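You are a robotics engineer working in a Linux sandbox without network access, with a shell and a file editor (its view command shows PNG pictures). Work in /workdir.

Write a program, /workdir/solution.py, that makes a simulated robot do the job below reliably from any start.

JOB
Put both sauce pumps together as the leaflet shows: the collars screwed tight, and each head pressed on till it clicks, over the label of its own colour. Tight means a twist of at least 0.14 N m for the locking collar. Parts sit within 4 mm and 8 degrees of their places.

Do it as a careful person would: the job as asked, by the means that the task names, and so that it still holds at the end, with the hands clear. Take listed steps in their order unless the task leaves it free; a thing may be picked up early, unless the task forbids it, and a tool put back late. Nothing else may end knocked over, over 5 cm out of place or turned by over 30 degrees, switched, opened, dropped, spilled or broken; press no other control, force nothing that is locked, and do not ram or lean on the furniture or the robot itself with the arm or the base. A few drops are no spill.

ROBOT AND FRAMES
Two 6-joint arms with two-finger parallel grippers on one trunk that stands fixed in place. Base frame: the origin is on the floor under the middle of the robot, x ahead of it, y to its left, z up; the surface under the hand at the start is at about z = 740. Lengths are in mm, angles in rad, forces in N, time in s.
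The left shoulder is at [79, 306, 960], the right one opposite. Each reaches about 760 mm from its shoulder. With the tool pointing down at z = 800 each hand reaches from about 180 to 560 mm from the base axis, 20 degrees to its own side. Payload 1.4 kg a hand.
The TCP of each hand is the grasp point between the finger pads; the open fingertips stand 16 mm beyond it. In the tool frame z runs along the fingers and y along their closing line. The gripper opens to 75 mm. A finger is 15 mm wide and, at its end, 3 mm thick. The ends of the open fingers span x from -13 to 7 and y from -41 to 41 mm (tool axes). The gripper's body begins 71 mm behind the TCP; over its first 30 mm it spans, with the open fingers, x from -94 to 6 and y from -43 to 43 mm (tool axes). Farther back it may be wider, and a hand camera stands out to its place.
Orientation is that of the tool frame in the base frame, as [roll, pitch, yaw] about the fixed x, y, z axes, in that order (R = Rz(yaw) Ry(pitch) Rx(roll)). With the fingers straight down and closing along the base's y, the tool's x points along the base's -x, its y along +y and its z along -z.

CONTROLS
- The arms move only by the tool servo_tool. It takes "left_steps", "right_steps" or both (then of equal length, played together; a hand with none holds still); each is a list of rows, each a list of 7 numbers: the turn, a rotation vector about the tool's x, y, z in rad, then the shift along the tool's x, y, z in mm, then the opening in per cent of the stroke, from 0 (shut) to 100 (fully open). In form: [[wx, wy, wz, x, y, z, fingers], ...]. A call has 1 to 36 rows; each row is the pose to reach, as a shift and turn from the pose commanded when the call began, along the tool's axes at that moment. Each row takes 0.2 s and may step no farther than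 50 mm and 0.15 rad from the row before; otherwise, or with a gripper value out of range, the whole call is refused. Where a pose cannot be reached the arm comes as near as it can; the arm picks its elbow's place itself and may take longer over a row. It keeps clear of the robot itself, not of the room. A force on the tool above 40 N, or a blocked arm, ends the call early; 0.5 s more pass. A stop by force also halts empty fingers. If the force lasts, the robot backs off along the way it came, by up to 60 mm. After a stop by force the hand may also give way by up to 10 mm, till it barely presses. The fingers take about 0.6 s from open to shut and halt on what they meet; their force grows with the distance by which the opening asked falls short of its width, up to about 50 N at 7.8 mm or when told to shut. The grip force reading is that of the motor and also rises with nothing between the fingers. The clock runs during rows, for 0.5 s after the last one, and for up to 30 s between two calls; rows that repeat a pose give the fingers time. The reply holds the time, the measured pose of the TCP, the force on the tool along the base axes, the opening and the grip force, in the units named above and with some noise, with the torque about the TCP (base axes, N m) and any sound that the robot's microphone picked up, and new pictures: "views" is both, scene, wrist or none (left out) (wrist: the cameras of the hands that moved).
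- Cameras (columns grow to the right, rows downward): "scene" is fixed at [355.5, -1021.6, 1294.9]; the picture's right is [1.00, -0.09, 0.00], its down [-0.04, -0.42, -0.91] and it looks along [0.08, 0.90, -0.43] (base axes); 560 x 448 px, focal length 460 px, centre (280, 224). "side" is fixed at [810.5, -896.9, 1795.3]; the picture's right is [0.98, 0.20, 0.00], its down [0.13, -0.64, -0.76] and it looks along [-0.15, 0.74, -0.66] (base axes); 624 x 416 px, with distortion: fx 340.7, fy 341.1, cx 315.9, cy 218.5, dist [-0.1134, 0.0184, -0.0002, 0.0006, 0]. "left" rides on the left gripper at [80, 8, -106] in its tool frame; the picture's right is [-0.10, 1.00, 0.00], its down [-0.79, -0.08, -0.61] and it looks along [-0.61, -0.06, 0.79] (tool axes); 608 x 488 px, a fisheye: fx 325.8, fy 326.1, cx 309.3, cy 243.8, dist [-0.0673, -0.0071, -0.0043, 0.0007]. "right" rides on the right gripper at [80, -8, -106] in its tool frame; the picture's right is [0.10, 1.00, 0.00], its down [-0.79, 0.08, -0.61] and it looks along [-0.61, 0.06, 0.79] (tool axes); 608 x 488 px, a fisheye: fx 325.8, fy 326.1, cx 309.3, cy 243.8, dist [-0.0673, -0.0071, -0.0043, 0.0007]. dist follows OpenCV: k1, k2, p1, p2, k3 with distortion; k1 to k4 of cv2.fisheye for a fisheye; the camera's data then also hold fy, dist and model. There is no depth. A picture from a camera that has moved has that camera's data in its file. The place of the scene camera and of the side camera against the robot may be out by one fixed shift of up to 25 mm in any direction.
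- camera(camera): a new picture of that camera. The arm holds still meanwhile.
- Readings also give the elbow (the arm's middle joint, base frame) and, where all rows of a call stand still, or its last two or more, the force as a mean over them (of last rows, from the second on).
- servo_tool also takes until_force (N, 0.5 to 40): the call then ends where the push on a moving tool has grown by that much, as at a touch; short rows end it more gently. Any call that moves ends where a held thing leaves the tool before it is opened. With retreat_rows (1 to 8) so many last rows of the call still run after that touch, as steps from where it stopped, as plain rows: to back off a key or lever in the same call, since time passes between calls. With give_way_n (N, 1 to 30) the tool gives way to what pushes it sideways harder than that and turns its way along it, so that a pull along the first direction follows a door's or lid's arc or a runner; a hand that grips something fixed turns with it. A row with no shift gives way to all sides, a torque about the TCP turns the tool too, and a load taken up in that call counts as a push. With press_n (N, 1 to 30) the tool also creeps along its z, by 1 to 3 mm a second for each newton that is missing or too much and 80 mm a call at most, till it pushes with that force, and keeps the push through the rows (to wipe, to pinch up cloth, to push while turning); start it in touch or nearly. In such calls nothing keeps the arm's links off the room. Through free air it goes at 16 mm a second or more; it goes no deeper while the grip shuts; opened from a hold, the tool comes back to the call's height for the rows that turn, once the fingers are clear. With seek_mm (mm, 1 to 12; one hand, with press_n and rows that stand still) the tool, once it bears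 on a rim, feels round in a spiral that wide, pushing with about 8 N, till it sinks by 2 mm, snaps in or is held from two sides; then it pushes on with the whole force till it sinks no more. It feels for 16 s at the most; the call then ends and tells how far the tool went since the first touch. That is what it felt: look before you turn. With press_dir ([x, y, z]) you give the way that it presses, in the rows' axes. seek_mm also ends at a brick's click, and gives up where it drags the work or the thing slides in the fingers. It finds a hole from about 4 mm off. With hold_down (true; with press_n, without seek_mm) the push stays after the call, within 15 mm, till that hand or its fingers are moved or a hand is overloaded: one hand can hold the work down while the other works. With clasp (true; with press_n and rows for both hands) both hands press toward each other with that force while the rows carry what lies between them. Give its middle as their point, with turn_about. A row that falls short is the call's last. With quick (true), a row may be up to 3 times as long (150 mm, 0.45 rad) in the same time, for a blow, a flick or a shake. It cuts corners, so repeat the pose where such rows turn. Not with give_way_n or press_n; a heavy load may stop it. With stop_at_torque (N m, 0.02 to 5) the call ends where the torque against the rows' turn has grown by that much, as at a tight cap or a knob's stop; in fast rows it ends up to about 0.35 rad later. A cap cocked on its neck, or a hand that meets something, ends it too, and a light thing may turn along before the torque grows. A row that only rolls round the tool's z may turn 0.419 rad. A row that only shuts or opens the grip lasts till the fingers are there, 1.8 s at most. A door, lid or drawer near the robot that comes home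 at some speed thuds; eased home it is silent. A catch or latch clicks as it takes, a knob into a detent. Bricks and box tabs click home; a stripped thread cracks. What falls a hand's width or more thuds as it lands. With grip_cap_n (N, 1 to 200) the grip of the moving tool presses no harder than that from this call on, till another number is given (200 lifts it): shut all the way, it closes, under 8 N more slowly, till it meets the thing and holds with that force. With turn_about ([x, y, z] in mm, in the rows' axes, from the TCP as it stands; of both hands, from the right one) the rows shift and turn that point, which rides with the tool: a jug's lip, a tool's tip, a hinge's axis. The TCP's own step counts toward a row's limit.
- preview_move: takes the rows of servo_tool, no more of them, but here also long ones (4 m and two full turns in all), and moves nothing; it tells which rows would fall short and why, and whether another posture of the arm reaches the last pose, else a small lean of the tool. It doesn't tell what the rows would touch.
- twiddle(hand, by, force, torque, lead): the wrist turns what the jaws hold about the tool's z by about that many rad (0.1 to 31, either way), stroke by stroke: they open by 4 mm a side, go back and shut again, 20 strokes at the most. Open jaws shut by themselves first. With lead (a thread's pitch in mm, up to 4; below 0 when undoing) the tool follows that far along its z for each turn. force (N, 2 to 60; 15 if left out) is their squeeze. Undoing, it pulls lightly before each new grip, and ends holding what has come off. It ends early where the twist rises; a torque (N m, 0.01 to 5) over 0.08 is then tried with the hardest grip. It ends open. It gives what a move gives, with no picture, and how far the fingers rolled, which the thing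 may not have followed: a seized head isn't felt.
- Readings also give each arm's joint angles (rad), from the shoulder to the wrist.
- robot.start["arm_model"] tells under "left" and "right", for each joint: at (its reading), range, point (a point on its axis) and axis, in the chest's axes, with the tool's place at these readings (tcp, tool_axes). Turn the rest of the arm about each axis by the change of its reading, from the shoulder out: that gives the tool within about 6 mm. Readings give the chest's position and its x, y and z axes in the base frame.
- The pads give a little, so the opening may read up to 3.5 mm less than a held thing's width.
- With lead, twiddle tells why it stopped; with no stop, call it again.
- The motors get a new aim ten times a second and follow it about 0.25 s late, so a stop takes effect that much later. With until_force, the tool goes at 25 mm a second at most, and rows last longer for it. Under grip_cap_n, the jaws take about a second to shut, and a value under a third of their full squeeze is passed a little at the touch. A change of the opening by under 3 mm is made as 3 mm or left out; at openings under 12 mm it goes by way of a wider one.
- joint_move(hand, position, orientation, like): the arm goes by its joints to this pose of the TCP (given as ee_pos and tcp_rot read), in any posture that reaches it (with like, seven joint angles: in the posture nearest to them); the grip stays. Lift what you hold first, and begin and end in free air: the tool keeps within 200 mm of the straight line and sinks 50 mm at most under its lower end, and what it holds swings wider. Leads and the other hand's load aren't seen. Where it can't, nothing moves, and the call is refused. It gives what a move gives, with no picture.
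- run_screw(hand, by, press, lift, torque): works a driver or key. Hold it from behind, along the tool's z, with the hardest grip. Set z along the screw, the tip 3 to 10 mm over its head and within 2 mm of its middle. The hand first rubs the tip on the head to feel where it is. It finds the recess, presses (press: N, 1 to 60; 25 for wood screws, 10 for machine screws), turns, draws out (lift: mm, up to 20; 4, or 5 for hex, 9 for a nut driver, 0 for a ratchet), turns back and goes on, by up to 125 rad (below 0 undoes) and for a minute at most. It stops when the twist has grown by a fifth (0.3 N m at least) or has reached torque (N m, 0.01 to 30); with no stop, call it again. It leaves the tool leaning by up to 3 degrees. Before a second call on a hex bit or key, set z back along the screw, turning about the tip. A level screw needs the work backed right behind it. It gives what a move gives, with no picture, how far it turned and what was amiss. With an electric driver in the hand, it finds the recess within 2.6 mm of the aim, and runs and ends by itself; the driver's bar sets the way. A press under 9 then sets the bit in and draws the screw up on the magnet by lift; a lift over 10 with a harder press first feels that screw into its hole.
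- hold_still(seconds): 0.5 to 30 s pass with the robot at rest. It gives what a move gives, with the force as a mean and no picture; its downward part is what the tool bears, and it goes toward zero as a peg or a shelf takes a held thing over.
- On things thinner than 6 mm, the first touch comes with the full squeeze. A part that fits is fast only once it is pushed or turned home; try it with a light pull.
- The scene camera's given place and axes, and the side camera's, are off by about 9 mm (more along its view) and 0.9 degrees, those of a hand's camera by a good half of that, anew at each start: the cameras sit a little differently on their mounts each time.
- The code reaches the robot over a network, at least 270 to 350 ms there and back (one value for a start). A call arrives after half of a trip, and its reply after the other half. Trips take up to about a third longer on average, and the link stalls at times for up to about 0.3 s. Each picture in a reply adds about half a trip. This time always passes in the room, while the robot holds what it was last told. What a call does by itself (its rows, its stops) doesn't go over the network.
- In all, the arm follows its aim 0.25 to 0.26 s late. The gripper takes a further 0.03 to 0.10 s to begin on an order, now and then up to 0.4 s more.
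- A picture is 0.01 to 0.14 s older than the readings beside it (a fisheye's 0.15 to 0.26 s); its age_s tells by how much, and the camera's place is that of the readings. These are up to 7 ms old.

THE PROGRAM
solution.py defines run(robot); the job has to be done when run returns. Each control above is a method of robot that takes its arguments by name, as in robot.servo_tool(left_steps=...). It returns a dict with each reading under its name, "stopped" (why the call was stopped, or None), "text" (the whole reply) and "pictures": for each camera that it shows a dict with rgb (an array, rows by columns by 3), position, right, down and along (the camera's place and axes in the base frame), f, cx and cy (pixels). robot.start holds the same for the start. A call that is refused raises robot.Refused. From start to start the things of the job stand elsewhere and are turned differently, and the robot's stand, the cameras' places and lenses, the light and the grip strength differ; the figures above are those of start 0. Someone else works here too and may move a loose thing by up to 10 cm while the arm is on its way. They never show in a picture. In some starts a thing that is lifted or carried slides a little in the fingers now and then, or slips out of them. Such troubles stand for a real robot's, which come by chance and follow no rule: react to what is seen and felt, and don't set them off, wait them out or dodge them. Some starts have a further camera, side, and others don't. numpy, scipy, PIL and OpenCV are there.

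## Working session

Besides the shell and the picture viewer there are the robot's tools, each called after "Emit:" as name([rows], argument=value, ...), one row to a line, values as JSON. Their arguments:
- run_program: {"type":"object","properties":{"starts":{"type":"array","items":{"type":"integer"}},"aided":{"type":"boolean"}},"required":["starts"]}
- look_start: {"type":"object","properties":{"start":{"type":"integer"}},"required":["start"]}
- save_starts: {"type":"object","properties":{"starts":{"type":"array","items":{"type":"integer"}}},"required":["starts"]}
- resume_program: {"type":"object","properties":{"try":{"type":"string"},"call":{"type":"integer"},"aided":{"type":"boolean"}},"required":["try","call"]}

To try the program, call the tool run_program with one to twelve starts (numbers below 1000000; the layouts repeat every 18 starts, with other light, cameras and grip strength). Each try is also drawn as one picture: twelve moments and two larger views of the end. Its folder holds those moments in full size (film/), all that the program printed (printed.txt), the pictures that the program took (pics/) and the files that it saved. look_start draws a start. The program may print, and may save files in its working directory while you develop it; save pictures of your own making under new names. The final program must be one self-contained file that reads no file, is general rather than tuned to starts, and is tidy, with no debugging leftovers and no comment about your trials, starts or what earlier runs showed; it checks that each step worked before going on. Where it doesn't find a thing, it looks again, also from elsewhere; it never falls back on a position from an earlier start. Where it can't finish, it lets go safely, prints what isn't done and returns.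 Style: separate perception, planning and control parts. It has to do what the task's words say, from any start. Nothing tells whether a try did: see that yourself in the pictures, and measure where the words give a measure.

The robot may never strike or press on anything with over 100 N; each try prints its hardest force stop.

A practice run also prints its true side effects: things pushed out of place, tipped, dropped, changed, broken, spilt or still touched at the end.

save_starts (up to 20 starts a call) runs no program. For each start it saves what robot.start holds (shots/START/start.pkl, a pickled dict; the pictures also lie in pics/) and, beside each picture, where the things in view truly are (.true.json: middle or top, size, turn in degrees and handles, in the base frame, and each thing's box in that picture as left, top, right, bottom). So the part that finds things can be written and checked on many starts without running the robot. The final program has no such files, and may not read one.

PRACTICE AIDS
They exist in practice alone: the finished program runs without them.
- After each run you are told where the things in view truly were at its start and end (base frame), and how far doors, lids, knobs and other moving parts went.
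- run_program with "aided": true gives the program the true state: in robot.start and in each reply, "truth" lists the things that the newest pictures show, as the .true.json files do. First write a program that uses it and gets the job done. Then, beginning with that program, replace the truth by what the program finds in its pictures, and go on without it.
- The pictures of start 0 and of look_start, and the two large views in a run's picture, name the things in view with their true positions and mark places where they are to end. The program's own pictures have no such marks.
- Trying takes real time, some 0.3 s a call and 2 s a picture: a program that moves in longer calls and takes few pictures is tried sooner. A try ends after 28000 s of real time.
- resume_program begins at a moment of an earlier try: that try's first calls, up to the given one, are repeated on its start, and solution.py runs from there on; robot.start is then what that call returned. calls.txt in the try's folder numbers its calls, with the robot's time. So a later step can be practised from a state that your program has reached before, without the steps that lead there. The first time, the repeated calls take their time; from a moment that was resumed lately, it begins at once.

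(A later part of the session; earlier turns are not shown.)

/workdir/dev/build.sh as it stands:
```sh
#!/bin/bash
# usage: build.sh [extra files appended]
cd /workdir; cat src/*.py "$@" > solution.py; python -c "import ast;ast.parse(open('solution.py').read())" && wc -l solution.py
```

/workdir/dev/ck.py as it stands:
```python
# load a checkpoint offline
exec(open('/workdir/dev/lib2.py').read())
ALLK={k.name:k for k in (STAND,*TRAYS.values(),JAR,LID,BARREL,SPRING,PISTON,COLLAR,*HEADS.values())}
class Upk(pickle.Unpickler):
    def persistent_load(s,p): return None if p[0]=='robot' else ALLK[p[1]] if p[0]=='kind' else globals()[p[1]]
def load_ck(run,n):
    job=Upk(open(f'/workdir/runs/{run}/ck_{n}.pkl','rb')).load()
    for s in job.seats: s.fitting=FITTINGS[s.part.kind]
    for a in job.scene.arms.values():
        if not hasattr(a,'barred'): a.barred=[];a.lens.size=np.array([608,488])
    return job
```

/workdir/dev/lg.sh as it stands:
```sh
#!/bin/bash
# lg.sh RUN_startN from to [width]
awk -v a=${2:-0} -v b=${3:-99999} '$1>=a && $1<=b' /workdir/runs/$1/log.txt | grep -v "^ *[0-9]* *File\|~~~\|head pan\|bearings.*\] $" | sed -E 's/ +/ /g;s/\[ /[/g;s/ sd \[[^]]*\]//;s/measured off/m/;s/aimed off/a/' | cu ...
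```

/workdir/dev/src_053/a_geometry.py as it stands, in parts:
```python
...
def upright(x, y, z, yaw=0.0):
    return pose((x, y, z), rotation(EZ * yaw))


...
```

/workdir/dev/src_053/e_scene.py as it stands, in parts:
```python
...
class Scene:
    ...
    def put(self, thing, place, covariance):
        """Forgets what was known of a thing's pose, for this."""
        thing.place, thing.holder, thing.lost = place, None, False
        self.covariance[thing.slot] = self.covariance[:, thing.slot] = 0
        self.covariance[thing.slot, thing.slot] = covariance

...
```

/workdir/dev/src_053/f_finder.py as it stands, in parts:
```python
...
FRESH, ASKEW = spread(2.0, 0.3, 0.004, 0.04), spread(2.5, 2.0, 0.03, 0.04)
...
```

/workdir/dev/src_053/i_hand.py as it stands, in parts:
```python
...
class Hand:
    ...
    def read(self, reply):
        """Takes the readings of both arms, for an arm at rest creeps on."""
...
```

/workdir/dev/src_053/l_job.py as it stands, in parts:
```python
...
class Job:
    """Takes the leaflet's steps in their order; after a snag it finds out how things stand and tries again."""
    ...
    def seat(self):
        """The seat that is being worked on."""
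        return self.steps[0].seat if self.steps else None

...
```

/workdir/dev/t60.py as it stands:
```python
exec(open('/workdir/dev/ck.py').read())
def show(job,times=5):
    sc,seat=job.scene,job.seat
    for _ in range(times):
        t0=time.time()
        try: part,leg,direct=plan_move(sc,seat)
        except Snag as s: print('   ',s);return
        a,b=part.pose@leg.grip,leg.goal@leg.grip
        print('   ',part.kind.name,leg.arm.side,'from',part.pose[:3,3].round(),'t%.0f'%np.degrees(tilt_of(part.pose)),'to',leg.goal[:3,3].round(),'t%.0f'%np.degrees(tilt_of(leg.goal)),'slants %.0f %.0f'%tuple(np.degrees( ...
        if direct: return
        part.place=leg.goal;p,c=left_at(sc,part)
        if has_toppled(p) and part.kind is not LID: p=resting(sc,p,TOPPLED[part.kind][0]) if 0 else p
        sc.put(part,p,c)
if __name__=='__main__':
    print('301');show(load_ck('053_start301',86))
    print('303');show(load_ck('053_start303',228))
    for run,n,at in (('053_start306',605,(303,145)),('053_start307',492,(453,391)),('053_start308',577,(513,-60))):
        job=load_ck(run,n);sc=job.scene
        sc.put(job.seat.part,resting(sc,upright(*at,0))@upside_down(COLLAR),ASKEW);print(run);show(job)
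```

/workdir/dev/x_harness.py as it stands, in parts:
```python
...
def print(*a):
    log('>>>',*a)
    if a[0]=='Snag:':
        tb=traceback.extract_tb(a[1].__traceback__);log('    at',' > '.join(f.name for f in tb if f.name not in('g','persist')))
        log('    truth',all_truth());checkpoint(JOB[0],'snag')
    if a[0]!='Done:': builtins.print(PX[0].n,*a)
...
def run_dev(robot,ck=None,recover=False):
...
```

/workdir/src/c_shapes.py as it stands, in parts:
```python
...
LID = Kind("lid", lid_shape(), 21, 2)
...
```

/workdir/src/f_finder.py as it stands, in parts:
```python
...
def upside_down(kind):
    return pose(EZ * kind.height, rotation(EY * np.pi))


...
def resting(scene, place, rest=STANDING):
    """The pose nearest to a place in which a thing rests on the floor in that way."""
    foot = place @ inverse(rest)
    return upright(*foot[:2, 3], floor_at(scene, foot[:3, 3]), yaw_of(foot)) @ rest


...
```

```bash
cd /workdir && export OMP_NUM_THREADS=1 OPENBLAS_NUM_THREADS=1 && cat > dev/t61.py <<'E'
__name__='x'
exec(open('/workdir/dev/t60.py').read())
job=load_ck('053_start301',72);sc=job.scene
print('301',job.seat.part.kind.name,job.seat.part.lost)
sc.put(job.seat.part,resting(sc,upright(459,-392,0,np.radians(94))),FRESH);show(job)
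job=load_ck('053_start303',211);sc=job.scene
print('303',job.seat.part.kind.name,job.seat.part.lost)
sc.put(job.seat.part,resting(sc,upright(445,292,0,np.radians(160)))@upside_down(LID),ASKEW);show(job)
E
timeout 550 python dev/t61.py; dev/lg.sh 053_start301 66 90 220 | head -50
```

```text
301 jar True
    jar right from [ 459. -392.  744.] t0 to [307.  56. 746.] t0 slants 40 40 cost 7.6 True 1 s
303 lid True
    collar left from [395. 293. 744.] t0 to [371. 143. 740.] t0 slants 20 20 cost 3.2 False 9 s
    lid left from [445. 292. 765.] t180 to [490.  45. 779.] t72 slants 45 63 cost 9.3 False 5 s
    lid left from [496.  68. 740.] t0 to [391.  20. 845.] t0 slants 0 0 cost 2.0 True 0 s
 67 look r *jar:0.69/187
 69 gripped 57.8 16.4 place [16.4 0. 95.5] F [-1.5 0.1 -0.5] M [0. -0.02 0.01]
 71 look r *jar:0.67/163
 71 DROP jar row 6 of 36
 72 >>> Snag: a part slipped out of the right hand
 72 at do > bring > travel > follow > play > notice_drops
 72 truth sta [363 66 765] y8 t0 jar [454 373 796] y-95 t0 lid [304 387 754] y-95 t0 bar [461 290 799] y-95 t0 spr [415 221 774] y-95 t0 pis [367 299 788] y-95 t0 jar [470 -396 817] y92 t0 lid [248 -383 754] y-153 t0 bar
 72 CHECKPOINT snag rss 235 t 281.3 wall 495 cpu 92
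 79 look r 
 81 look r 
 83 look r 
 85 look r 
 85 finds find_ jar 4 views [459 -392 796]/t0:0.71
 86 >>> Snag: no grip takes the jar to its place
 86 at do > fetch > plan_leg
 86 truth sta [363 66 765] y8 t0 jar [454 373 796] y-95 t0 lid [304 387 754] y-95 t0 bar [461 290 799] y-95 t0 spr [415 221 774] y-95 t0 pis [367 299 788] y-95 t0 jar [459 -389 796] y94 t0 lid [248 -383 754] y-153 t0 bar
 86 CHECKPOINT snag rss 235 t 327.3 wall 527 cpu 96
 86 >>> Snag: no grip takes the jar to its place
 86 at do > fetch > plan_leg
 86 truth sta [363 66 765] y8 t0 jar [454 373 796] y-95 t0 lid [304 387 754] y-95 t0 bar [461 290 799] y-95 t0 spr [415 221 774] y-95 t0 pis [367 299 788] y-95 t0 jar [459 -389 796] y94 t0 lid [248 -383 754] y-153 t0 bar
 86 CHECKPOINT snag rss 235 t 327.3 wall 527 cpu 97
 86 >>> Snag: no grip takes the jar to its place
 86 at do > fetch > plan_leg
 86 truth sta [363 66 765] y8 t0 jar [454 373 796] y-95 t0 lid [304 387 754] y-95 t0 bar [461 290 799] y-95 t0 spr [415 221 774] y-95 t0 pis [367 299 788] y-95 t0 jar [459 -389 796] y94 t0 lid [248 -383 754] y-153 t0 bar
 86 CHECKPOINT snag rss 235 t 327.3 wall 528 cpu 97
 86 >>> Snag: no grip takes the jar to its place
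 86 at do > fetch > plan_leg
 86 truth sta [363 66 765] y8 t0 jar [454 373 796] y-95 t0 lid [304 387 754] y-95 t0 bar [461 290 799] y-95 t0 spr [415 221 774] y-95 t0 pis [367 299 788] y-95 t0 jar [459 -389 796] y94 t0 lid [248 -383 754] y-153 t0 bar
 86 CHECKPOINT snag rss 235 t 327.3 wall 529 cpu 98
 86 >>> FAILED fitting the yellow pump's jar
 86 CHECKPOINT fitting the red pump's jar rss 235 t 327.3 wall 529 cpu 98
 86 TAKE jar left at [448. 372. 745.] tilt 0 pitch 10 cost 0.7 h 80
 88 look l *jar:0.88/139
 90 look l *jar:0.83/159
```

```bash
cd /workdir && cat src/i_hand.py && sed -n 1,139p src/k_fitter.py
```

```text
# ======================================================================
# Control: moving soft arms whose joints stick
# ======================================================================

# A moving joint trails its command by its friction, which grows with its load, and by what its weight pulls.
LAG = np.array([7.2, 7.8, 18.3, 19.5, 17.0, 14.3]) / 1000
LAG_BY_LOAD = np.array([0, 1.94, 0, 0, 8.0, 0]) / 1000
DROOP = np.array([0.3, -1.9, -23.6, 1.2, 0, 0.3]) / 1000
DROOP_BY_LOAD = np.array([0, -0.1, 4.0, -5.0, -3.0, 0]) / 1000
STIFFNESS = np.array([80.0, 80.0, 80.0, 12.0, 10.0, 10.0])
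SHOULDER = 1
EVEN_WEIGHTS = np.diag([1, 1, 1, 35, 35, 35])
RUN_UPS = np.array(list(itertools.product((-1.5, -1, 1, 1.5), repeat=6))) * (0.02, 0.03, 0.03, 0.036, 0.036, 0.032)


def learn_lag(learnt, ways, shortfall, gain):
    """Adds to what is learnt of the lag of each joint, backward and forward."""
    learnt += gain * np.clip(shortfall, -0.015, 0.015) * np.array([ways < 0, ways > 0])
    np.clip(learnt, -0.025, 0.025, out=learnt)


class Hand:
    """Drives one arm and its gripper. Rows count from the last command, so that is kept track of."""

    def __init__(self, robot, scene, side):
        self.robot, self.scene, self.side = robot, scene, side
        self.arm = scene.arms[side]
        self.kinematics = self.arm.kinematics
        self.command = self.kinematics.first_joints.copy()
        self.command_known = True
        self.opening = FULL_OPENING
        self.travel_lag, self.landing_lag = np.zeros((2, 2, 6))
        self.wrench, self.push = np.zeros(6), 0.0
        self.partner = self.hold = None
        self.clicks = 0

    @property
    def joints(self):
        return self.arm.stance.joints

    @property
    def load(self):
        return next((thing for thing in self.scene.things if thing.holder is self.arm), None)

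    def lag(self, joints, ways, learnt=None):
        """How far the command must be ahead of joints that turn these ways (-1, 0 or 1)."""
        load = self.kinematics.gravity(joints)
        back, forth = self.travel_lag if learnt is None else learnt
        return (DROOP + DROOP_BY_LOAD * load + ways * (LAG + LAG_BY_LOAD * np.abs(load))
                + (back * (1 - ways) + forth * (1 + ways)) / 2)

    def read(self, reply):
        """Takes the readings of both arms, for an arm at rest creeps on."""
        for hand in (self, self.partner):
            joints = hand.kinematics.solve(read_tool(reply, hand.side))
            if not np.isnan(joints).any():
                drive = np.clip((hand.command - joints) / 0.01, -1, 1)
                self.scene.take_stances({hand.side: Stance(joints, drive, reply[hand.side + "_grip_width"])})
            hand.wrench = np.r_[reply[hand.side + "_ft_force"], reply[hand.side + "_moment"]]
            hand.clicks += any(sound in reply["text"] for sound in ("snap", "click"))

    def notice_drops(self):
        for hand in (self, self.partner):
            if hand.load and hand.arm.stance.opening < hand.hold.width - 7:
                self.scene.lose(hand.load)
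                raise Snag(f"a part slipped out of the {hand.side} hand")

    def call(self, control, **arguments):
        try:
            return getattr(self.robot, control)(**arguments)
        except self.robot.Refused as refusal:
            raise Snag(f"the {self.side} arm refused a move: {refusal}") from refusal

    def play(self, commands, rest=1, **options):
        """Sends commanded postures as rows, and holds the last one for some more."""
        rows = [self.command]
        for command in commands:
            move = difference(self.kinematics.tool(command), self.kinematics.tool(rows[-1]))
            parts = int(np.ceil(max(np.linalg.norm(move[:3]) / 45, np.linalg.norm(move[3:]) / 0.135, 0.01)))
            rows.extend(np.linspace(rows[-1], command, parts + 1)[1:])
        rows = np.clip(rows[1:] + rows[-1:] * rest, *(self.kinematics.range + (0.005, -0.005)).T)
        for first in range(0, len(rows), 36):
            back = inverse(self.kinematics.tool(self.command))
            moves = [back @ self.kinematics.tool(row) for row in rows[first:first + 36]]
            steps = [[*rotation_vector(move[:3, :3]), *move[:3, 3], self.opening / FULL_OPENING * 100] for move in moves]
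            reply = self.call("servo_tool", **{self.side + "_steps": np.array(steps).tolist()}, **options)
            self.command = rows[first:first + 36][-1]
            self.read(reply)
            short = "out of reach" in reply["text"]
            for hand in (self, self.partner) if reply["stopped"] else [self] * short:
                hand.command, hand.command_known = hand.joints + hand.lag(hand.joints, np.zeros(6)), False
            self.notice_drops()
            if reply["stopped"]:
                raise Snag(f"the {self.side} arm stopped: {reply['stopped']}")
            if short:
                raise OutOfReach(f"the {self.side} arm fell short")
        return reply

    def effort(self, joints, force, point):
        """How much farther to command the joints for a point of the tool (in its frame) to bear down with a force."""
        place = apply(self.kinematics.tool(joints), point)
        return -force / 1000 * self.kinematics.jacobian(joints, place)[2] / STIFFNESS

    def note_push(self, force):
        """A change of its push bends the arm in ways that its readings do not show."""
        self.scene.unsettle(self.arm, (force - self.push) / 10)
        self.push = force

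    def follow(self, path, pace=1.0, force=None, point=PAD, **options):
        """Moves through a dense path of postures; at pace 1 the tool goes some 170 mm a second.

        With a force, or two for its beginning and end, the move is in touch and bears down so hard at a point.
        """
        path = np.array(path)
        tools = [self.kinematics.tool(joints) for joints in path]
        moves = np.array([difference(b, a) for a, b in zip(tools, tools[1:])])
        rows = np.maximum(np.linalg.norm(moves[:, :3], axis=1) / 34, np.abs(np.diff(path, axis=0)).max(1) / 0.1) / pace
        rows = np.r_[0, np.cumsum(rows + 1e-6)]
        times = np.linspace(0, 1, 3 + int(1.25 * rows[-1]))
        times = rows[-1] * (times - 0.1 * np.sin(2 * np.pi * times))
        path = np.array([np.interp(times, rows, angles) for angles in path.T]).T
        ways, turned, commands = np.zeros(6), path[0], []
        for joints in path[1:]:
            moving = np.abs(joints - turned) > 0.002
            ways, turned = np.where(moving, np.sign(joints - turned), ways), np.where(moving, joints, turned)
            commands.append(joints + self.lag(joints, ways))
        first, last = np.broadcast_to(force or 0, 2)
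        self.note_push(last)
        if force is None:
            reply = self.play(commands, rest=2, **options)
            learn_lag(self.travel_lag, ways, path[-1] - self.joints, 0.35)
            return reply
        commands = [command + self.effort(joints, first, point) for command, joints in zip(commands, path[1:])]
        rise = np.linspace(0, last - first, 1 + int(np.ceil(abs(last - first) / 2.5)))[1:]
        return self.play(commands + [commands[-1] + self.effort(path[-1], more, point) for more in rise], rest=2, **options)

    def regain_command(self):
        """After a stop neither arm's command is known; a move by the joints, in free air, sets it anew."""
        if not self.command_known:
            tool = self.kinematics.tool(self.joints)
            roll, pitch = np.arctan2(tool[2, 1], tool[2, 2]), -np.arcsin(tool[2, 0])
            reply = self.call("joint_move", hand=self.side, position=tool[:3, 3].tolist(),
                              orientation=[roll, pitch, np.arctan2(tool[1, 0], tool[0, 0])])
            self.command, self.command_known = self.joints.copy(), True
            self.read(reply)

    def travel(self, goal):
        """Goes to a posture by a clear route; where the robot will not go on, it turns back and shuns that posture."""
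        if np.abs(goal - self.joints).max() > 0.02:
            path = Space(self.scene, self.arm).route(goal, self.arm.stance.opening if self.load else self.opening)
            try:
                self.follow(path)
            except OutOfReach:
                self.arm.barred.append(self.joints)
                passed = np.abs(np.array(path) - self.joints).max(1).argmin()
                self.follow([self.joints, *path[passed::-1]])
                raise
        self.regain_command()

    def withdraw(self):
        if np.abs(parked(self.arm) - self.joints).max() > 0.08 or not self.command_known:
            self.travel(parked(self.arm))

    def trace(self, tools, pace, force=None, point=PAD, **options):
        """Moves the tool through a dense row of true poses, the first of which is its own."""
        path = self.arm.joints_for(np.array(tools))
        path = path[:np.r_[self.kinematics.leeway(path[1:]) > -0.12, False].argmin() + 1]
        if len(path) < 2 or np.isnan(path).any():
            raise OutOfReach(f"the {self.side} arm cannot reach there")
        return self.follow(path - path[0] + self.joints, pace, force, point, **options)

    def slide(self, target, pace=0.4, force=None, point=PAD):
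        """Moves the tool in a straight line to a true pose."""
        twist = difference(target, self.arm.tool)
        shares = np.linspace(0, 1, 2 + int(max(np.linalg.norm(twist[:3]) / 4, np.linalg.norm(twist[3:]) / 0.03)))
        return self.trace([nudged(self.arm.tool, twist * share) for share in shares], pace, force, point)

    def rise(self, height):
        self.slide(shifted(self.arm.tool, EZ * height))

    def miss(self, target, point):
        """The twist about a point of the tool (in its frame) that would bring the tool to a pose."""
        return about(self.arm.tool[:3, :3] @ point) @ difference(target, self.arm.tool)

    def run_up(self, point):
        """Turns of all joints, none of them small, that together bring a point of the tool nearly straight down."""
        twists = RUN_UPS @ (about(apply(self.arm.tool, point)) @ self.arm.joint_rates()).T
        costs = (((twists + (0, 0, 13, 0, 0, 0)) * (1, 1, 0.5, 30, 30, 20)) ** 2).sum(1)
        return RUN_UPS[np.where(RUN_UPS[:, SHOULDER] > 0, costs, np.inf).argmin()]

    def land(self, target, run_up):
        """Backs off and comes to a pose again, for only joints that are under way stop where they should."""
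        goal = self.joints + self.arm.errors[PLAY] * self.arm.stance.drive
        goal = goal + self.arm.joints_for(target) - self.arm.joints_for(self.arm.tool)
        if not self.kinematics.leeway(goal) > -0.12:
            raise OutOfReach(f"the {self.side} arm cannot reach there")
        ways = np.sign(run_up)
        end = goal + self.lag(goal, ways, self.landing_lag) - self.arm.errors[PLAY] * ways
        back = goal - run_up + self.lag(goal, -ways)
        self.play([*np.linspace(self.command, back, 4)[1:], back, back, *np.linspace(end - run_up, end, 8)[1:], end, end,
                   goal + self.lag(goal, 0 * ways)], rest=0)
        return goal - self.joints

    def settle(self, target, point, within, weights=EVEN_WEIGHTS, tries=8):
        """Lands anew till the weighted miss at a point of the tool (in its frame) is within so many mm."""
        run_up = self.run_up(point)
        for count in range(tries):
            if np.linalg.norm(weights @ self.miss(target, point)) < within * (1 + 0.08 * count):
                break
            learn_lag(self.landing_lag, np.sign(run_up), self.land(target, run_up), max(0.6 - 0.1 * count, 0.3))

    def arc(self, point):
        """The twist about a point for each mm that the shoulder alone lifts it."""
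        twist = about(point) @ self.arm.joint_rates()[:, SHOULDER]
        return twist / twist[2]

    def dip(self, point, depth):
        """Lowers a point by the shoulder alone: the other joints stay stuck, so the way is known exactly."""
        ways = np.eye(6)[SHOULDER] * np.sign(depth)
        turn = ways * abs(depth / (about(point) @ self.arm.joint_rates())[2, SHOULDER])
        start = self.joints + self.lag(self.joints, ways)
        self.play(np.linspace(start, start + turn, 4))

    def relax(self):
        """Takes the push out of the joints without moving them."""
        self.note_push(0)
        self.play([self.joints + self.lag(self.joints, np.zeros(6))], rest=0)

    def set_opening(self, opening, **options):
        self.opening = min(opening, FULL_OPENING)
        return self.play([self.command], rest=4, **options)

    def picture(self):
        reply = self.play([], views="wrist")
        view = View(reply["pictures"][self.side], self.side, self.scene.stances())
        self.scene.aim(view)
        return view


# ======================================================================
# Control: taking parts up and putting them down
# ======================================================================

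UNTOUCHED = spread(0.1, 0.1, 0.002, 0.002)
TOUCHED = spread(0.5, 0.7, 0.01, 0.01)
LET_GO = spread(1.0, 1.5, 0.015, 0.02)


class Handler:
    """Grips and releases parts, by eye. The worker is the hand that last went for one."""

    def __init__(self, scene, hands, eyes):
        self.scene, self.hands, self.eyes = scene, hands, eyes
        self.worker = hands["left"]

    def reach_for(self, arm, part, target, opening, beside=()):
        """Brings an open hand down, past the things beside a part, to a pose that is a function of the part's."""
        hand = self.hands[arm.side]
        hand.partner.withdraw()
        self.worker, hand.opening = hand, opening
        lift = EZ * headroom(target(), (part, *beside))
        above = shifted(target(), lift)
        hand.travel(Space(self.scene, arm).raised(arm.joints_for(above), max(TABLE + 150 - above[2, 3], 30)))
        self.eyes.inspect(hand, part)
        hand.travel(arm.joints_for(shifted(target(), lift)))
        self.eyes.inspect(hand, part)
        hand.settle(shifted(target(), lift), PAD, 2.0, np.diag([1, 1, 0.3, 35, 35, 35]))
        hand.slide(target())

    def grip(self, part, hold, target):
        """Shuts the fingers on a part, which the pads then centre and square."""
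        hand = self.worker
        self.eyes.inspect(hand, part)
        hand.settle(target(), PAD, 1.3)
        hand.hold = hold
        hand.set_opening(0, grip_cap_n=hold.force)
        if not -5 < hand.arm.stance.opening - hold.width < 2.5:
            self.scene.lose(part)
            raise Snag(f"the fingers did not close on the {part.kind.name}")
        self.scene.hand_over(part, hand.arm)
        rolled = np.r_[0, 0, 0, 0.1 * part.place[:3, 2] * bool(part.kind.folds)]
        self.scene.loosen(part, part.give(0.5, 2.0, 0.5, 0.05, 0.02, 0.05) + np.outer(rolled, rolled))
        centre = part.place[:3, :3] @ (EZ * (hold.height + 5))
        self.scene.insist(part, np.r_[EY, np.cross(centre, EY)], -(part.place[:3, 3] + centre)[1], 0.3)
        for axis in part.place[:3, :3].T:
            if abs(axis[1]) < 0.3 and (len(hold.azimuths) == 2 or axis @ part.place[:3, 2] > 0.9):
                self.scene.insist(part, np.r_[0, 0, 0, np.cross(axis, EY)], -axis[1], 0.012)

    def take(self, part, leg, beside=()):
        def target():
            return part.pose @ leg.grip

        self.reach_for(leg.arm, part, target, leg.opening, beside)
        self.grip(part, leg.hold, target)

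    def pick_up(self, part, leg):
        self.take(part, leg)
        self.worker.rise(25)
        self.scene.loosen(part, TOUCHED)
        self.eyes.look(self.worker, part)

    def release(self):
        hand = self.worker
        self.scene.hand_over(hand.load, None)
        hand.relax()
        hand.set_opening(hand.hold.width + RELEASE_OPENING)

    def let_go(self, beside=()):
        part = self.worker.load
        self.release()
        self.scene.loosen(part, LET_GO)
        self.worker.rise(headroom(self.worker.arm.tool, (part, *beside)))

    def set_down(self, spot):
        """Stands or lays the held part on a free spot."""
        hand, part = self.worker, self.worker.load
        hand.travel(hand.arm.joints_for(shifted(spot, EZ * 25) @ inverse(part.place)))
        self.scene.loosen(part, UNTOUCHED)
        self.eyes.look(hand, part)
        hand.settle(shifted(spot, EZ * 15) @ inverse(part.place), part.place[:3, 3], 2.0)
        hand.slide(shifted(spot, -EZ) @ inverse(part.place), 0.25, (0, 2), part.place[:3, 3])
        self.let_go()
        self.scene.put(part, *left_at(self.scene, part))
        self.eyes.inspect(hand, part)

    def put_aside(self):
        """Puts whatever is held on a free spot."""
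        hand = self.worker
        if hand.load:
            hand.partner.withdraw()
            self.eyes.look(hand, hand.load)
            self.set_down(plan_parking(self.scene, hand.load, hand.hold))

    def back_off(self, seat):
        """After a snag, frees the worker from what it is at; it keeps a part that has not entered its seat."""
        hand = self.worker
        if hand.load and seat and seat.has_entered():
            self.release()
            self.scene.loosen(seat.part, LET_GO)
            self.eyes.look(hand, seat.part)
        elif not hand.load and hand.opening == 0:
            hand.set_opening(hand.hold.width + RELEASE_OPENING)
        if hand.arm.tool[2, 3] < TABLE + HIGHEST_PUMP + 25:
            with contextlib.suppress(OutOfReach):
                over_seat = hand.load and seat and seat.is_under_part(40)
                hand.rise(max(25, seat.fitting.clear - seat.height) if over_seat else 25 if hand.load else OVER_PISTON)


# ======================================================================
# Control: fitting a part into its seat
# ======================================================================

HOVER = 7.0
JOSTLE = spread(0.6, 0.02, 0.001, 0.01)


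class Fitter:
    """Sets one part into its seat, while the other hand's camera watches from the side."""

    def __init__(self, handler, seat):
        self.handler, self.scene, self.eyes = handler, handler.scene, handler.eyes
        self.seat, self.part = seat, seat.part
        self.name = f"fitting the {seat.colour} pump's {self.part.kind.name.split()[-1]}"
        self.watcher, self.clicks_before = None, 0

    @property
    def hand(self):
        return self.handler.worker

    @property
    def lookers(self):
        return [hand for hand in (self.watcher, self.hand) if hand]

    @property
    def foot(self):
        """The held part's foot in the tool's frame."""
```

```bash
cd /workdir && for x in 300:258 301:72 303:211 305:273 306:605 308:577 307:492; do r=${x%:*}; n=${x#*:}; echo "== $r $n"; dev/lg.sh 053_start$r $n $n 130 | grep -v truth | head -8; done; grep -n "def left_at" -A22 src/*.py | cut -d- -f3- | head -60; cat dev/x_drop.py
```

```text
== 300 258
 258 >>> Snag: a part slipped out of the left hand
 258 at do > bring > travel > follow > play > notice_drops
 258 CHECKPOINT snag rss 253 t 817.4 wall 984 cpu 131
== 301 72
 72 >>> Snag: a part slipped out of the right hand
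 72 at do > bring > travel > follow > play > notice_drops
 72 CHECKPOINT snag rss 235 t 281.3 wall 495 cpu 92
== 303 211
 211 >>> Snag: a part slipped out of the left hand
 211 at do > bring > travel > follow > play > notice_drops
 211 CHECKPOINT snag rss 251 t 672.6 wall 872 cpu 124
== 305 273
 273 >>> Snag: a part slipped out of the left hand
 273 at do > bring > travel > follow > play > notice_drops
 273 CHECKPOINT snag rss 257 t 899.2 wall 1047 cpu 145
== 306 605
 605 >>> Snag: a part slipped out of the left hand
 605 at do > bring > travel > follow > play > notice_drops
 605 CHECKPOINT snag rss 246 t 1743.2 wall 1959 cpu 228
== 308 577
 577 >>> Snag: a part slipped out of the left hand
 577 at do > bring > travel > follow > play > notice_drops
 577 CHECKPOINT snag rss 251 t 1577.3 wall 1807 cpu 139
== 307 492
 492 >>> Snag: a part slipped out of the left hand
 492 at do > bring > travel > follow > play > notice_drops
 492 CHECKPOINT snag rss 263 t 1382.3 wall 1676 cpu 165
src/f_finder.py:255:def left_at(scene, part):
    """Where a part comes to rest that is let go on the floor, and the doubt of that; a tipped lid drops upright."""
    place, corners = part.pose, part.bulk().corners()
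    if part.kind is LID and place[2, 2] > 0:
        place = swing(unit(np.cross(place[:3, 2], EZ)), corners[corners[:, 2].argmin()], tilt_of(place)) @ place
    return (place, ASKEW) if has_toppled(place) else (resting(scene, place), FRESH)


def find_trays(scene, views, stand):
    for side, kind in TRAYS.items():
        if any(tray.kind is kind for tray in trays_of(scene)):
            continue
        own = [view for view in views if view.side == side]
        area = WORK_AREA.copy()
        area[SIDES.index(side), 1] = stand.pose[1, 3]
        places = [upright(*place[:2, 3], TABLE, yaw_of(place) + flip) for flip in (0, np.pi)
                  for place in FloorPlan(own, area, 4.0).likely_places(kind, STANDING, 2)]
        place, quality = max((weigh(own, kind, place, stand.bulk()) for place in places), key=lambda found: found[1])
        if quality > GOOD_FIT:
            scene.add(kind, upright(*place[:2, 3], TABLE, yaw_of(place)), spread(4, 0.05, 0.0003, 0.02))


def standing_places(scene, plan, kind, count):

# dev only: parts are let fall in mid-travel to rehearse the recovery
N=int(re.search(r'start(\d+)',os.getcwd()).group(1))
RNG=np.random.default_rng(N);DROPPED=set();ARMED=[]
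EARLY=N%10<6
ATTEMPTS=6
def arm_drop(s):
    early=s.part.kind in (JAR,LID,BARREL)
    if s.seat not in DROPPED and early==EARLY and (early or s.part.kind not in (SPRING,PISTON) or RNG.random()<0.5):
        ARMED.append(1)
    DROPPED.add(s.seat)
wrapm(Fitter,'bring',before=arm_drop,after=lambda s,r:ARMED.clear())
_call=Hand.call
def call(self,control,**k):
    key=self.side+'_steps'
    if ARMED and self.load and control=='servo_tool' and len(k[key])>=8:
        ARMED.clear();rows=[list(r) for r in k[key]];n=int(RNG.integers(4,min(15,len(rows)-2)))
        rows=rows[:n+2]
        for r in rows[n-1:]: r[6]=min(100,(self.hold.width+16)/75*100)
        rows+=[rows[-1][:]]+[rows[-1][:6]+[0] for _ in range(8)]
        log('DROP',self.load.kind.name,'row',n,'of',len(k[key]))
        r=dict(_call(self,control,**{key:rows}));r['stopped']='the held thing left the tool'
        return r
    return _call(self,control,**k)
Hand.call=call
def work(job):
    if EARLY: job.steps=job.steps[:6]
    while job.steps:
        try:
            job.persist(job.steps[0].do);print('Done:',job.steps.pop(0).name)
        except Snag as s:
            print('FAILED',job.steps[0].name);colour=job.seat.colour
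            job.steps=[s for s in job.steps if s.seat.colour!=colour]
            job.seats=[s for s in job.seats if s.colour!=colour or s.part.fitted]
            try: job.handler.put_aside();job.recover()
            except Snag as s: print('Snag:',s)
Job.work=work
def run(robot): run_dev(robot)
```

```bash
cd /workdir && sed -n 1,12p src/f_finder.py && sed -n 185,373p src/f_finder.py
```

```text
# ======================================================================
# Perception: finding things whose place is not known
# ======================================================================

WORK_AREA = np.array([(150.0, -720.0), (760.0, 800.0)])
FAR_AWAY = np.array([1.0, 0, 0, -2000])
CLEAR_EXTENT, PLAIN_EXTENT = 20.0, 100.0
STANDING = np.eye(4)
FRESH, ASKEW = spread(2.0, 0.3, 0.004, 0.04), spread(2.5, 2.0, 0.03, 0.04)



def sight_stand(scene, views):
    """Finds the stand in one of these views of one arm whose errors are not yet known, and learns from it."""
    best, best_merit = None, 0
    for view in views:
        scene.aim(view)
        for place in FloorPlan([view], cell=4.0).likely_places(STAND, STANDING, 2):
            sight = unit(place[:3, 3] - view.camera[:3, 3])
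            covariance = spread(5, 5, 0.05, 0.05) + block_diag(18 ** 2 * np.outer(sight, sight), np.zeros((3, 3)))
            fit = fit_shape(view, STAND.shape, place, covariance, view.cover)
            merit = (fit.quality - 0.45) * fit.extent
            if merit > best_merit:
                best, best_merit = (view, nudged(place, fit.twist)), merit
    if best is None:
        return None
    view, place = best
    stand = next((thing for thing in scene.things if thing.kind is STAND), None)
    stand = stand or scene.add(STAND, upright(*place[:2, 3], TABLE, yaw_of(place)), spread(50, 0.05, 0.0003, 0.3))
    scene.seen_at(view, stand, place)
    return stand


def trays_of(scene):
    return [thing for thing in scene.things if thing.kind in TRAYS.values()]


def loose_parts(scene):
    """The parts that are known to be on the floor."""
    return [thing for thing in scene.things if thing.kind is not STAND and thing not in trays_of(scene)
            and not (thing.lost or thing.holder or thing.fitted) and thing.bulk().lowest() < TABLE + 30]


def far_edge(scene, beyond=0.0):
    """The plane behind the trays and all parts, leaning back like the leaflet that stands there."""
    trays = trays_of(scene)
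    if len(trays) < 2:
        return FAR_AWAY
    away = unit(np.cross(trays[0].pose[:3, 3] - trays[1].pose[:3, 3], EZ))
    away *= np.sign(away[0])
    reach = max(thing.middle @ away + (TRAY_HALF[1] + 35 + beyond if thing in trays else 70)
                for thing in scene.things if not (thing.lost or thing.holder))
    normal = unit(away - 0.45 * EZ)
    return np.r_[normal, -normal @ (away * reach + EZ * TABLE)]


def floor_at(scene, point):
    """The height of the tray's floor or the table there."""
    in_tray = any((np.abs(apply(inverse(tray.pose), point)[:2]) < TRAY_HALF).all() for tray in trays_of(scene))
    return TABLE + TRAY_FLOOR * in_tray


def cup_places(scene, kind):
    if kind.name not in CUPS:
        return []
    x, y, _ = CUPS[kind.name]
    return [tray.pose @ pose((x if tray.kind is TRAYS["left"] else -x, y, TRAY_FLOOR)) for tray in trays_of(scene)]


def resting(scene, place, rest=STANDING):
    """The pose nearest to a place in which a thing rests on the floor in that way."""
    foot = place @ inverse(rest)
    return upright(*foot[:2, 3], floor_at(scene, foot[:3, 3]), yaw_of(foot)) @ rest


def settled(scene, place):
    """A fitted pose, set upright on the floor unless it clearly leans."""
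    return place if tilt_of(place) > 0.06 else resting(scene, place)


def left_at(scene, part):
    """Where a part comes to rest that is let go on the floor, and the doubt of that; a tipped lid drops upright."""
    place, corners = part.pose, part.bulk().corners()
    if part.kind is LID and place[2, 2] > 0:
        place = swing(unit(np.cross(place[:3, 2], EZ)), corners[corners[:, 2].argmin()], tilt_of(place)) @ place
    return (place, ASKEW) if has_toppled(place) else (resting(scene, place), FRESH)


def find_trays(scene, views, stand):
    for side, kind in TRAYS.items():
        if any(tray.kind is kind for tray in trays_of(scene)):
            continue
        own = [view for view in views if view.side == side]
        area = WORK_AREA.copy()
        area[SIDES.index(side), 1] = stand.pose[1, 3]
        places = [upright(*place[:2, 3], TABLE, yaw_of(place) + flip) for flip in (0, np.pi)
                  for place in FloorPlan(own, area, 4.0).likely_places(kind, STANDING, 2)]
        place, quality = max((weigh(own, kind, place, stand.bulk()) for place in places), key=lambda found: found[1])
        if quality > GOOD_FIT:
            scene.add(kind, upright(*place[:2, 3], TABLE, yaw_of(place)), spread(4, 0.05, 0.0003, 0.02))


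def standing_places(scene, plan, kind, count):
    """Places for upright things of a kind, with how well they fit."""
    cover, known = scene.bulk(), known_places(scene)
    guesses = [resting(scene, place) for place in plan.likely_places(kind, STANDING, 3 * count + 3)] + cup_places(scene, kind)
    weighed = [weigh(plan.views, kind, place, cover) for place in guesses if is_vacant(kind, place, known)]
    return [(settled(scene, place), quality) for place, quality in best_apart(kind, weighed, known)]


def toppled_places(scene, plan, kind):
    """Places for things of a kind that lie or stand, maybe with one end on something, or lean in or on a cup."""
    cover, known = scene.bulk(), known_places(scene)
    guesses = [(propped(kind, resting(scene, place, rest), slope), kind.height / 2) for rest in TOPPLED.get(kind, [])
               for place in plan.likely_places(kind, rest, 5) for slope in (0, -0.28, 0.28)]
    guesses += [(resting(scene, place), kind.height) for place in plan.likely_places(kind, STANDING, 3)]
    for place in turned_round(cup_places(scene, kind), 12):
        guesses.append((place @ pose(EZ * 5, rotation(EX * 0.4)), 0))
        guesses.append((propped(kind, place @ pose(EX * kind.height / 2) @ TOPPLED[kind][0], -0.28), kind.height / 2))
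    weighed = [home_in(plan.views, kind, place, pivot, cover) for place, pivot in guesses if is_vacant(kind, place, known)]
    return best_apart(kind, [(settled(scene, place), quality) for place, quality in weighed
                             if -5 < kind.shape.bulk(place).lowest() - TABLE < 14], known)


def find_places(scene, plan, kind, count, hunches):
    """Places for so many things of a kind, the best first. Toppled ones fit more freely, so they count a little less."""
    found = standing_places(scene, plan, kind, count)
    hunches = [weigh(plan.views, kind, place, scene.bulk()) for place in hunches]
    if sum(quality > SURE_FIT for _, quality in found + hunches) < count:
        found = best_apart(kind, found + [(place, quality - 0.05) for place, quality in toppled_places(scene, plan, kind)], [])
    return sorted(found + hunches, key=lambda entry: -entry[1])


def has_moved(scene, views, part):
    """Whether some views together show clearly that a part is not at its place."""
    cover = scene.bulk([part])
    fits = [fit_shape(view, part.kind.shape, part.pose, FRESH, view.cover + cover)
            for view in nearest_views(views, part.kind, part.pose, cover)]
    return sum(fit.extent for fit in fits) > 2 * CLEAR_EXTENT and joint_quality(fits) < GOOD_FIT


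def is_flipped(scene, view, part):
    """Whether a part on the floor that passes for upright is upside down: a lid shows no ribs then, a collar its bore."""
    if part.kind not in (LID, COLLAR) or has_toppled(part.pose) or part.middle[2] > TABLE + 40:
        return False
    cover = scene.cover(view.side, [part])
    if part.kind is LID:
        ribs = fit_shape(view, ribs_shape(), part.pose, spread(0.5, 0.5, 0.003, 0.005), cover)
        return ribs.extent > CLEAR_EXTENT and ribs.quality < NO_SIGN
    own, other = (fit_shape(view, COLLAR.shape, part.pose @ rest, FRESH, cover) for rest in (STANDING, upside_down(COLLAR)))
    return other.extent > CLEAR_EXTENT and other.quality > own.quality + 0.03


def known_places(scene):
    return [(thing.kind, thing.pose) for thing in scene.things if not (thing.lost or thing in trays_of(scene))]


def is_vacant(kind, place, taken):
    return all(np.linalg.norm((place - other)[:2, 3]) > 15 and kind.shape.bulk(place).gap(sort.shape.bulk(other), 0) > -3
               for sort, other in taken)


def best_apart(kind, weighed, taken):
    """Of weighed places, those that overlap no better one and nothing that is taken."""
    found = []
    for place, quality in sorted(weighed, key=lambda entry: -entry[1]):
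        if is_vacant(kind, place, taken + [(kind, other) for other, _ in found]):
            found.append((place, quality))
    return found


def learn_layout(scene, views):
    """Finds the stand and the trays in the first views of both arms, and with them the arms' errors."""
    stand = None
    for side in SIDES:
        own = [view for view in views if view.side == side]
        for view in own[:2]:
            scene.study_fingers(view)
        stand = sight_stand(scene, own) or stand
        for view in own:
            scene.study(view, scene.things)
    if stand:
        find_trays(scene, views, stand)
        review(scene, views)
    return stand


def review(scene, views):
    """Goes over all views once more, so that each one's camera is placed by all that is known by now."""
    present = scene.stances()
    for view in views:
        scene.study(view, scene.things)
    scene.doubt_again()
    for side in SIDES:
        for view in [view for view in views if view.side == side][:2]:
            scene.study_fingers(view)
    for view in views:
        scene.study(view, scene.things)
    scene.take_stances(present)
```

```bash
cd /workdir && cat > dev/x_res.py <<'E'
CASES={817.4:('053_start300',258),281.3:('053_start301',72),672.6:('053_start303',211),899.2:('053_start305',273),1743.2:('053_start306',605),1577.3:('053_start308',577),1382.3:('053_start307',492)}
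ATTEMPTS=7
_work=Job.work
def work(job):
    job.steps=job.steps[:1];_work(job)
Job.work=work
def run(robot):
    name,n=CASES[min(CASES,key=lambda t:abs(t-robot.start['time']))]
    run_dev(robot,f'/workdir/runs/{name}/ck_{n}.pkl',True)
E
dev/build.sh dev/x_harness.py dev/x_res.py
```

```text
3020 solution.py
```

Emit:
resume_program(try="053_start301", call=72, aided=true)

```text
start 301: the program ran to its end; ended at 443 s after 55 calls; force stops 0; side effects: none; picture: runs/055_start301/film.png
truly, at the start (base frame, mm): sauce pump stand middle [363.0, 66.0, 765.0], turned 8.0 degrees; sauce jar middle [454.0, 373.0, 796.0], turned -95.0 degrees; jar lid middle [304.0, 387.0, 754.0], turned -95.0 degrees; pump barrel middle [461.0, 290.0, 799.0], turned -95.0 degrees; pump spring middle [415.0, 221.0, 774.0], turned -95.0 degrees; pump piston middle [367.0, 299.0, 788.0], turned -95.0 degrees; sauce jar middle [412.0, -426.0, 796.0], turned 91.0 degrees; jar lid middle [248.0, -383.0, 754.0], turned -153.0 degrees; pump barrel middle [462.0, -329.0, 799.0], turned -93.0 degrees; pump spring middle [425.0, -254.0, 774.0], turned -93.0 degrees; pump piston middle [367.0, -325.0, 788.0], turned -93.0 degrees; locking collar middle [326.0, 234.0, 752.0], turned -5.0 degrees; yellow pump head middle [256.0, -302.0, 758.0], turned -93.0 degrees; locking collar middle [335.0, -255.0, 752.0], turned -3.0 degrees; red pump head middle [253.0, 291.0, 758.0], turned -95.0 degrees; right sauce pump tray middle [362.0, -336.0, 749.0], turned -93.0 degrees
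truly, at the end (base frame, mm): sauce pump stand middle [363.0, 66.0, 765.0], turned 8.0 degrees; sauce jar middle [454.0, 373.0, 796.0], turned -95.0 degrees; jar lid middle [304.0, 387.0, 754.0], turned -95.0 degrees; pump barrel middle [461.0, 290.0, 799.0], turned -95.0 degrees; pump spring middle [415.0, 221.0, 774.0], turned -95.0 degrees; pump piston middle [367.0, 299.0, 788.0], turned -95.0 degrees; sauce jar middle [310.0, 57.0, 798.0], turned -172.0 degrees; jar lid middle [248.0, -383.0, 754.0], turned -153.0 degrees; pump barrel middle [462.0, -329.0, 799.0], turned -93.0 degrees; pump spring middle [425.0, -254.0, 774.0], turned -93.0 degrees; pump piston middle [367.0, -325.0, 788.0], turned -93.0 degrees; locking collar middle [326.0, 234.0, 752.0], turned -5.0 degrees; yellow pump head middle [256.0, -302.0, 758.0], turned -93.0 degrees; locking collar middle [335.0, -255.0, 752.0], turned -3.0 degrees; red pump head middle [253.0, 291.0, 758.0], turned -95.0 degrees; right sauce pump tray middle [362.0, -336.0, 749.0], turned -93.0 degrees
127 Both pumps are together.
```

Emit:
resume_program(try="053_start303", call=211, aided=true)

```text
start 303: the program ran to its end; ended at 2276 s after 410 calls; force stops 0; side effects: none; picture: runs/056_start303/film.png
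truly, at the start (base frame, mm): sauce pump stand middle [335.0, 7.0, 765.0], turned -167.0 degrees; sauce jar middle [519.0, 427.0, 796.0], turned -97.0 degrees; jar lid middle [370.0, 445.0, 754.0], turned -97.0 degrees; pump barrel middle [525.0, 344.0, 799.0], turned -97.0 degrees; pump spring middle [476.0, 276.0, 774.0], turned -97.0 degrees; pump piston middle [430.0, 355.0, 788.0], turned -97.0 degrees; sauce jar middle [460.0, -347.0, 796.0], turned -148.0 degrees; jar lid middle [338.0, -345.0, 754.0], turned -90.0 degrees; pump barrel middle [368.0, -439.0, 795.0], turned -11.0 degrees; pump spring middle [463.0, -190.0, 774.0], turned -90.0 degrees; pump piston middle [408.0, -263.0, 788.0], turned -90.0 degrees; locking collar middle [388.0, 292.0, 752.0], turned -7.0 degrees; yellow pump head middle [278.0, -285.0, 758.0], turned -90.0 degrees; locking collar middle [373.0, -195.0, 752.0], turned 0.0 degrees; red pump head middle [317.0, 350.0, 758.0], turned -97.0 degrees; right sauce pump tray middle [403.0, -275.0, 749.0], turned -90.0 degrees
truly, at the end (base frame, mm): sauce pump stand middle [335.0, 7.0, 765.0], turned -167.0 degrees; sauce jar middle [385.0, 20.0, 798.0], turned -167.0 degrees; jar lid middle [385.0, 20.0, 855.0], turned -167.0 degrees; pump barrel middle [525.0, 344.0, 799.0], turned -97.0 degrees; pump spring middle [411.0, 147.0, 749.0], turned -72.0 degrees; pump piston middle [326.0, 328.0, 752.0], turned 81.0 degrees; sauce jar middle [284.0, -6.0, 798.0], turned 13.0 degrees; jar lid middle [338.0, -345.0, 754.0], turned -90.0 degrees; pump barrel middle [368.0, -439.0, 795.0], turned -11.0 degrees; pump spring middle [463.0, -190.0, 774.0], turned -90.0 degrees; pump piston middle [408.0, -263.0, 788.0], turned -90.0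 degrees; locking collar middle [376.0, 290.0, 752.0], turned -9.0 degrees; yellow pump head middle [278.0, -285.0, 758.0], turned -90.0 degrees; locking collar middle [373.0, -195.0, 752.0], turned 0.0 degrees; red pump head middle [317.0, 352.0, 758.0], turned -100.0 degrees; left sauce pump tray middle [427.0, 368.0, 749.0], turned -97.0 degrees
297 Snag: the lid was not found
297 Snag: no grip takes the lid to its place
375 Snag: the lid was not found
441 Snag: the lid is not where it was
529 Snag: a part slipped out of the left hand
621 Both pumps are together.
```

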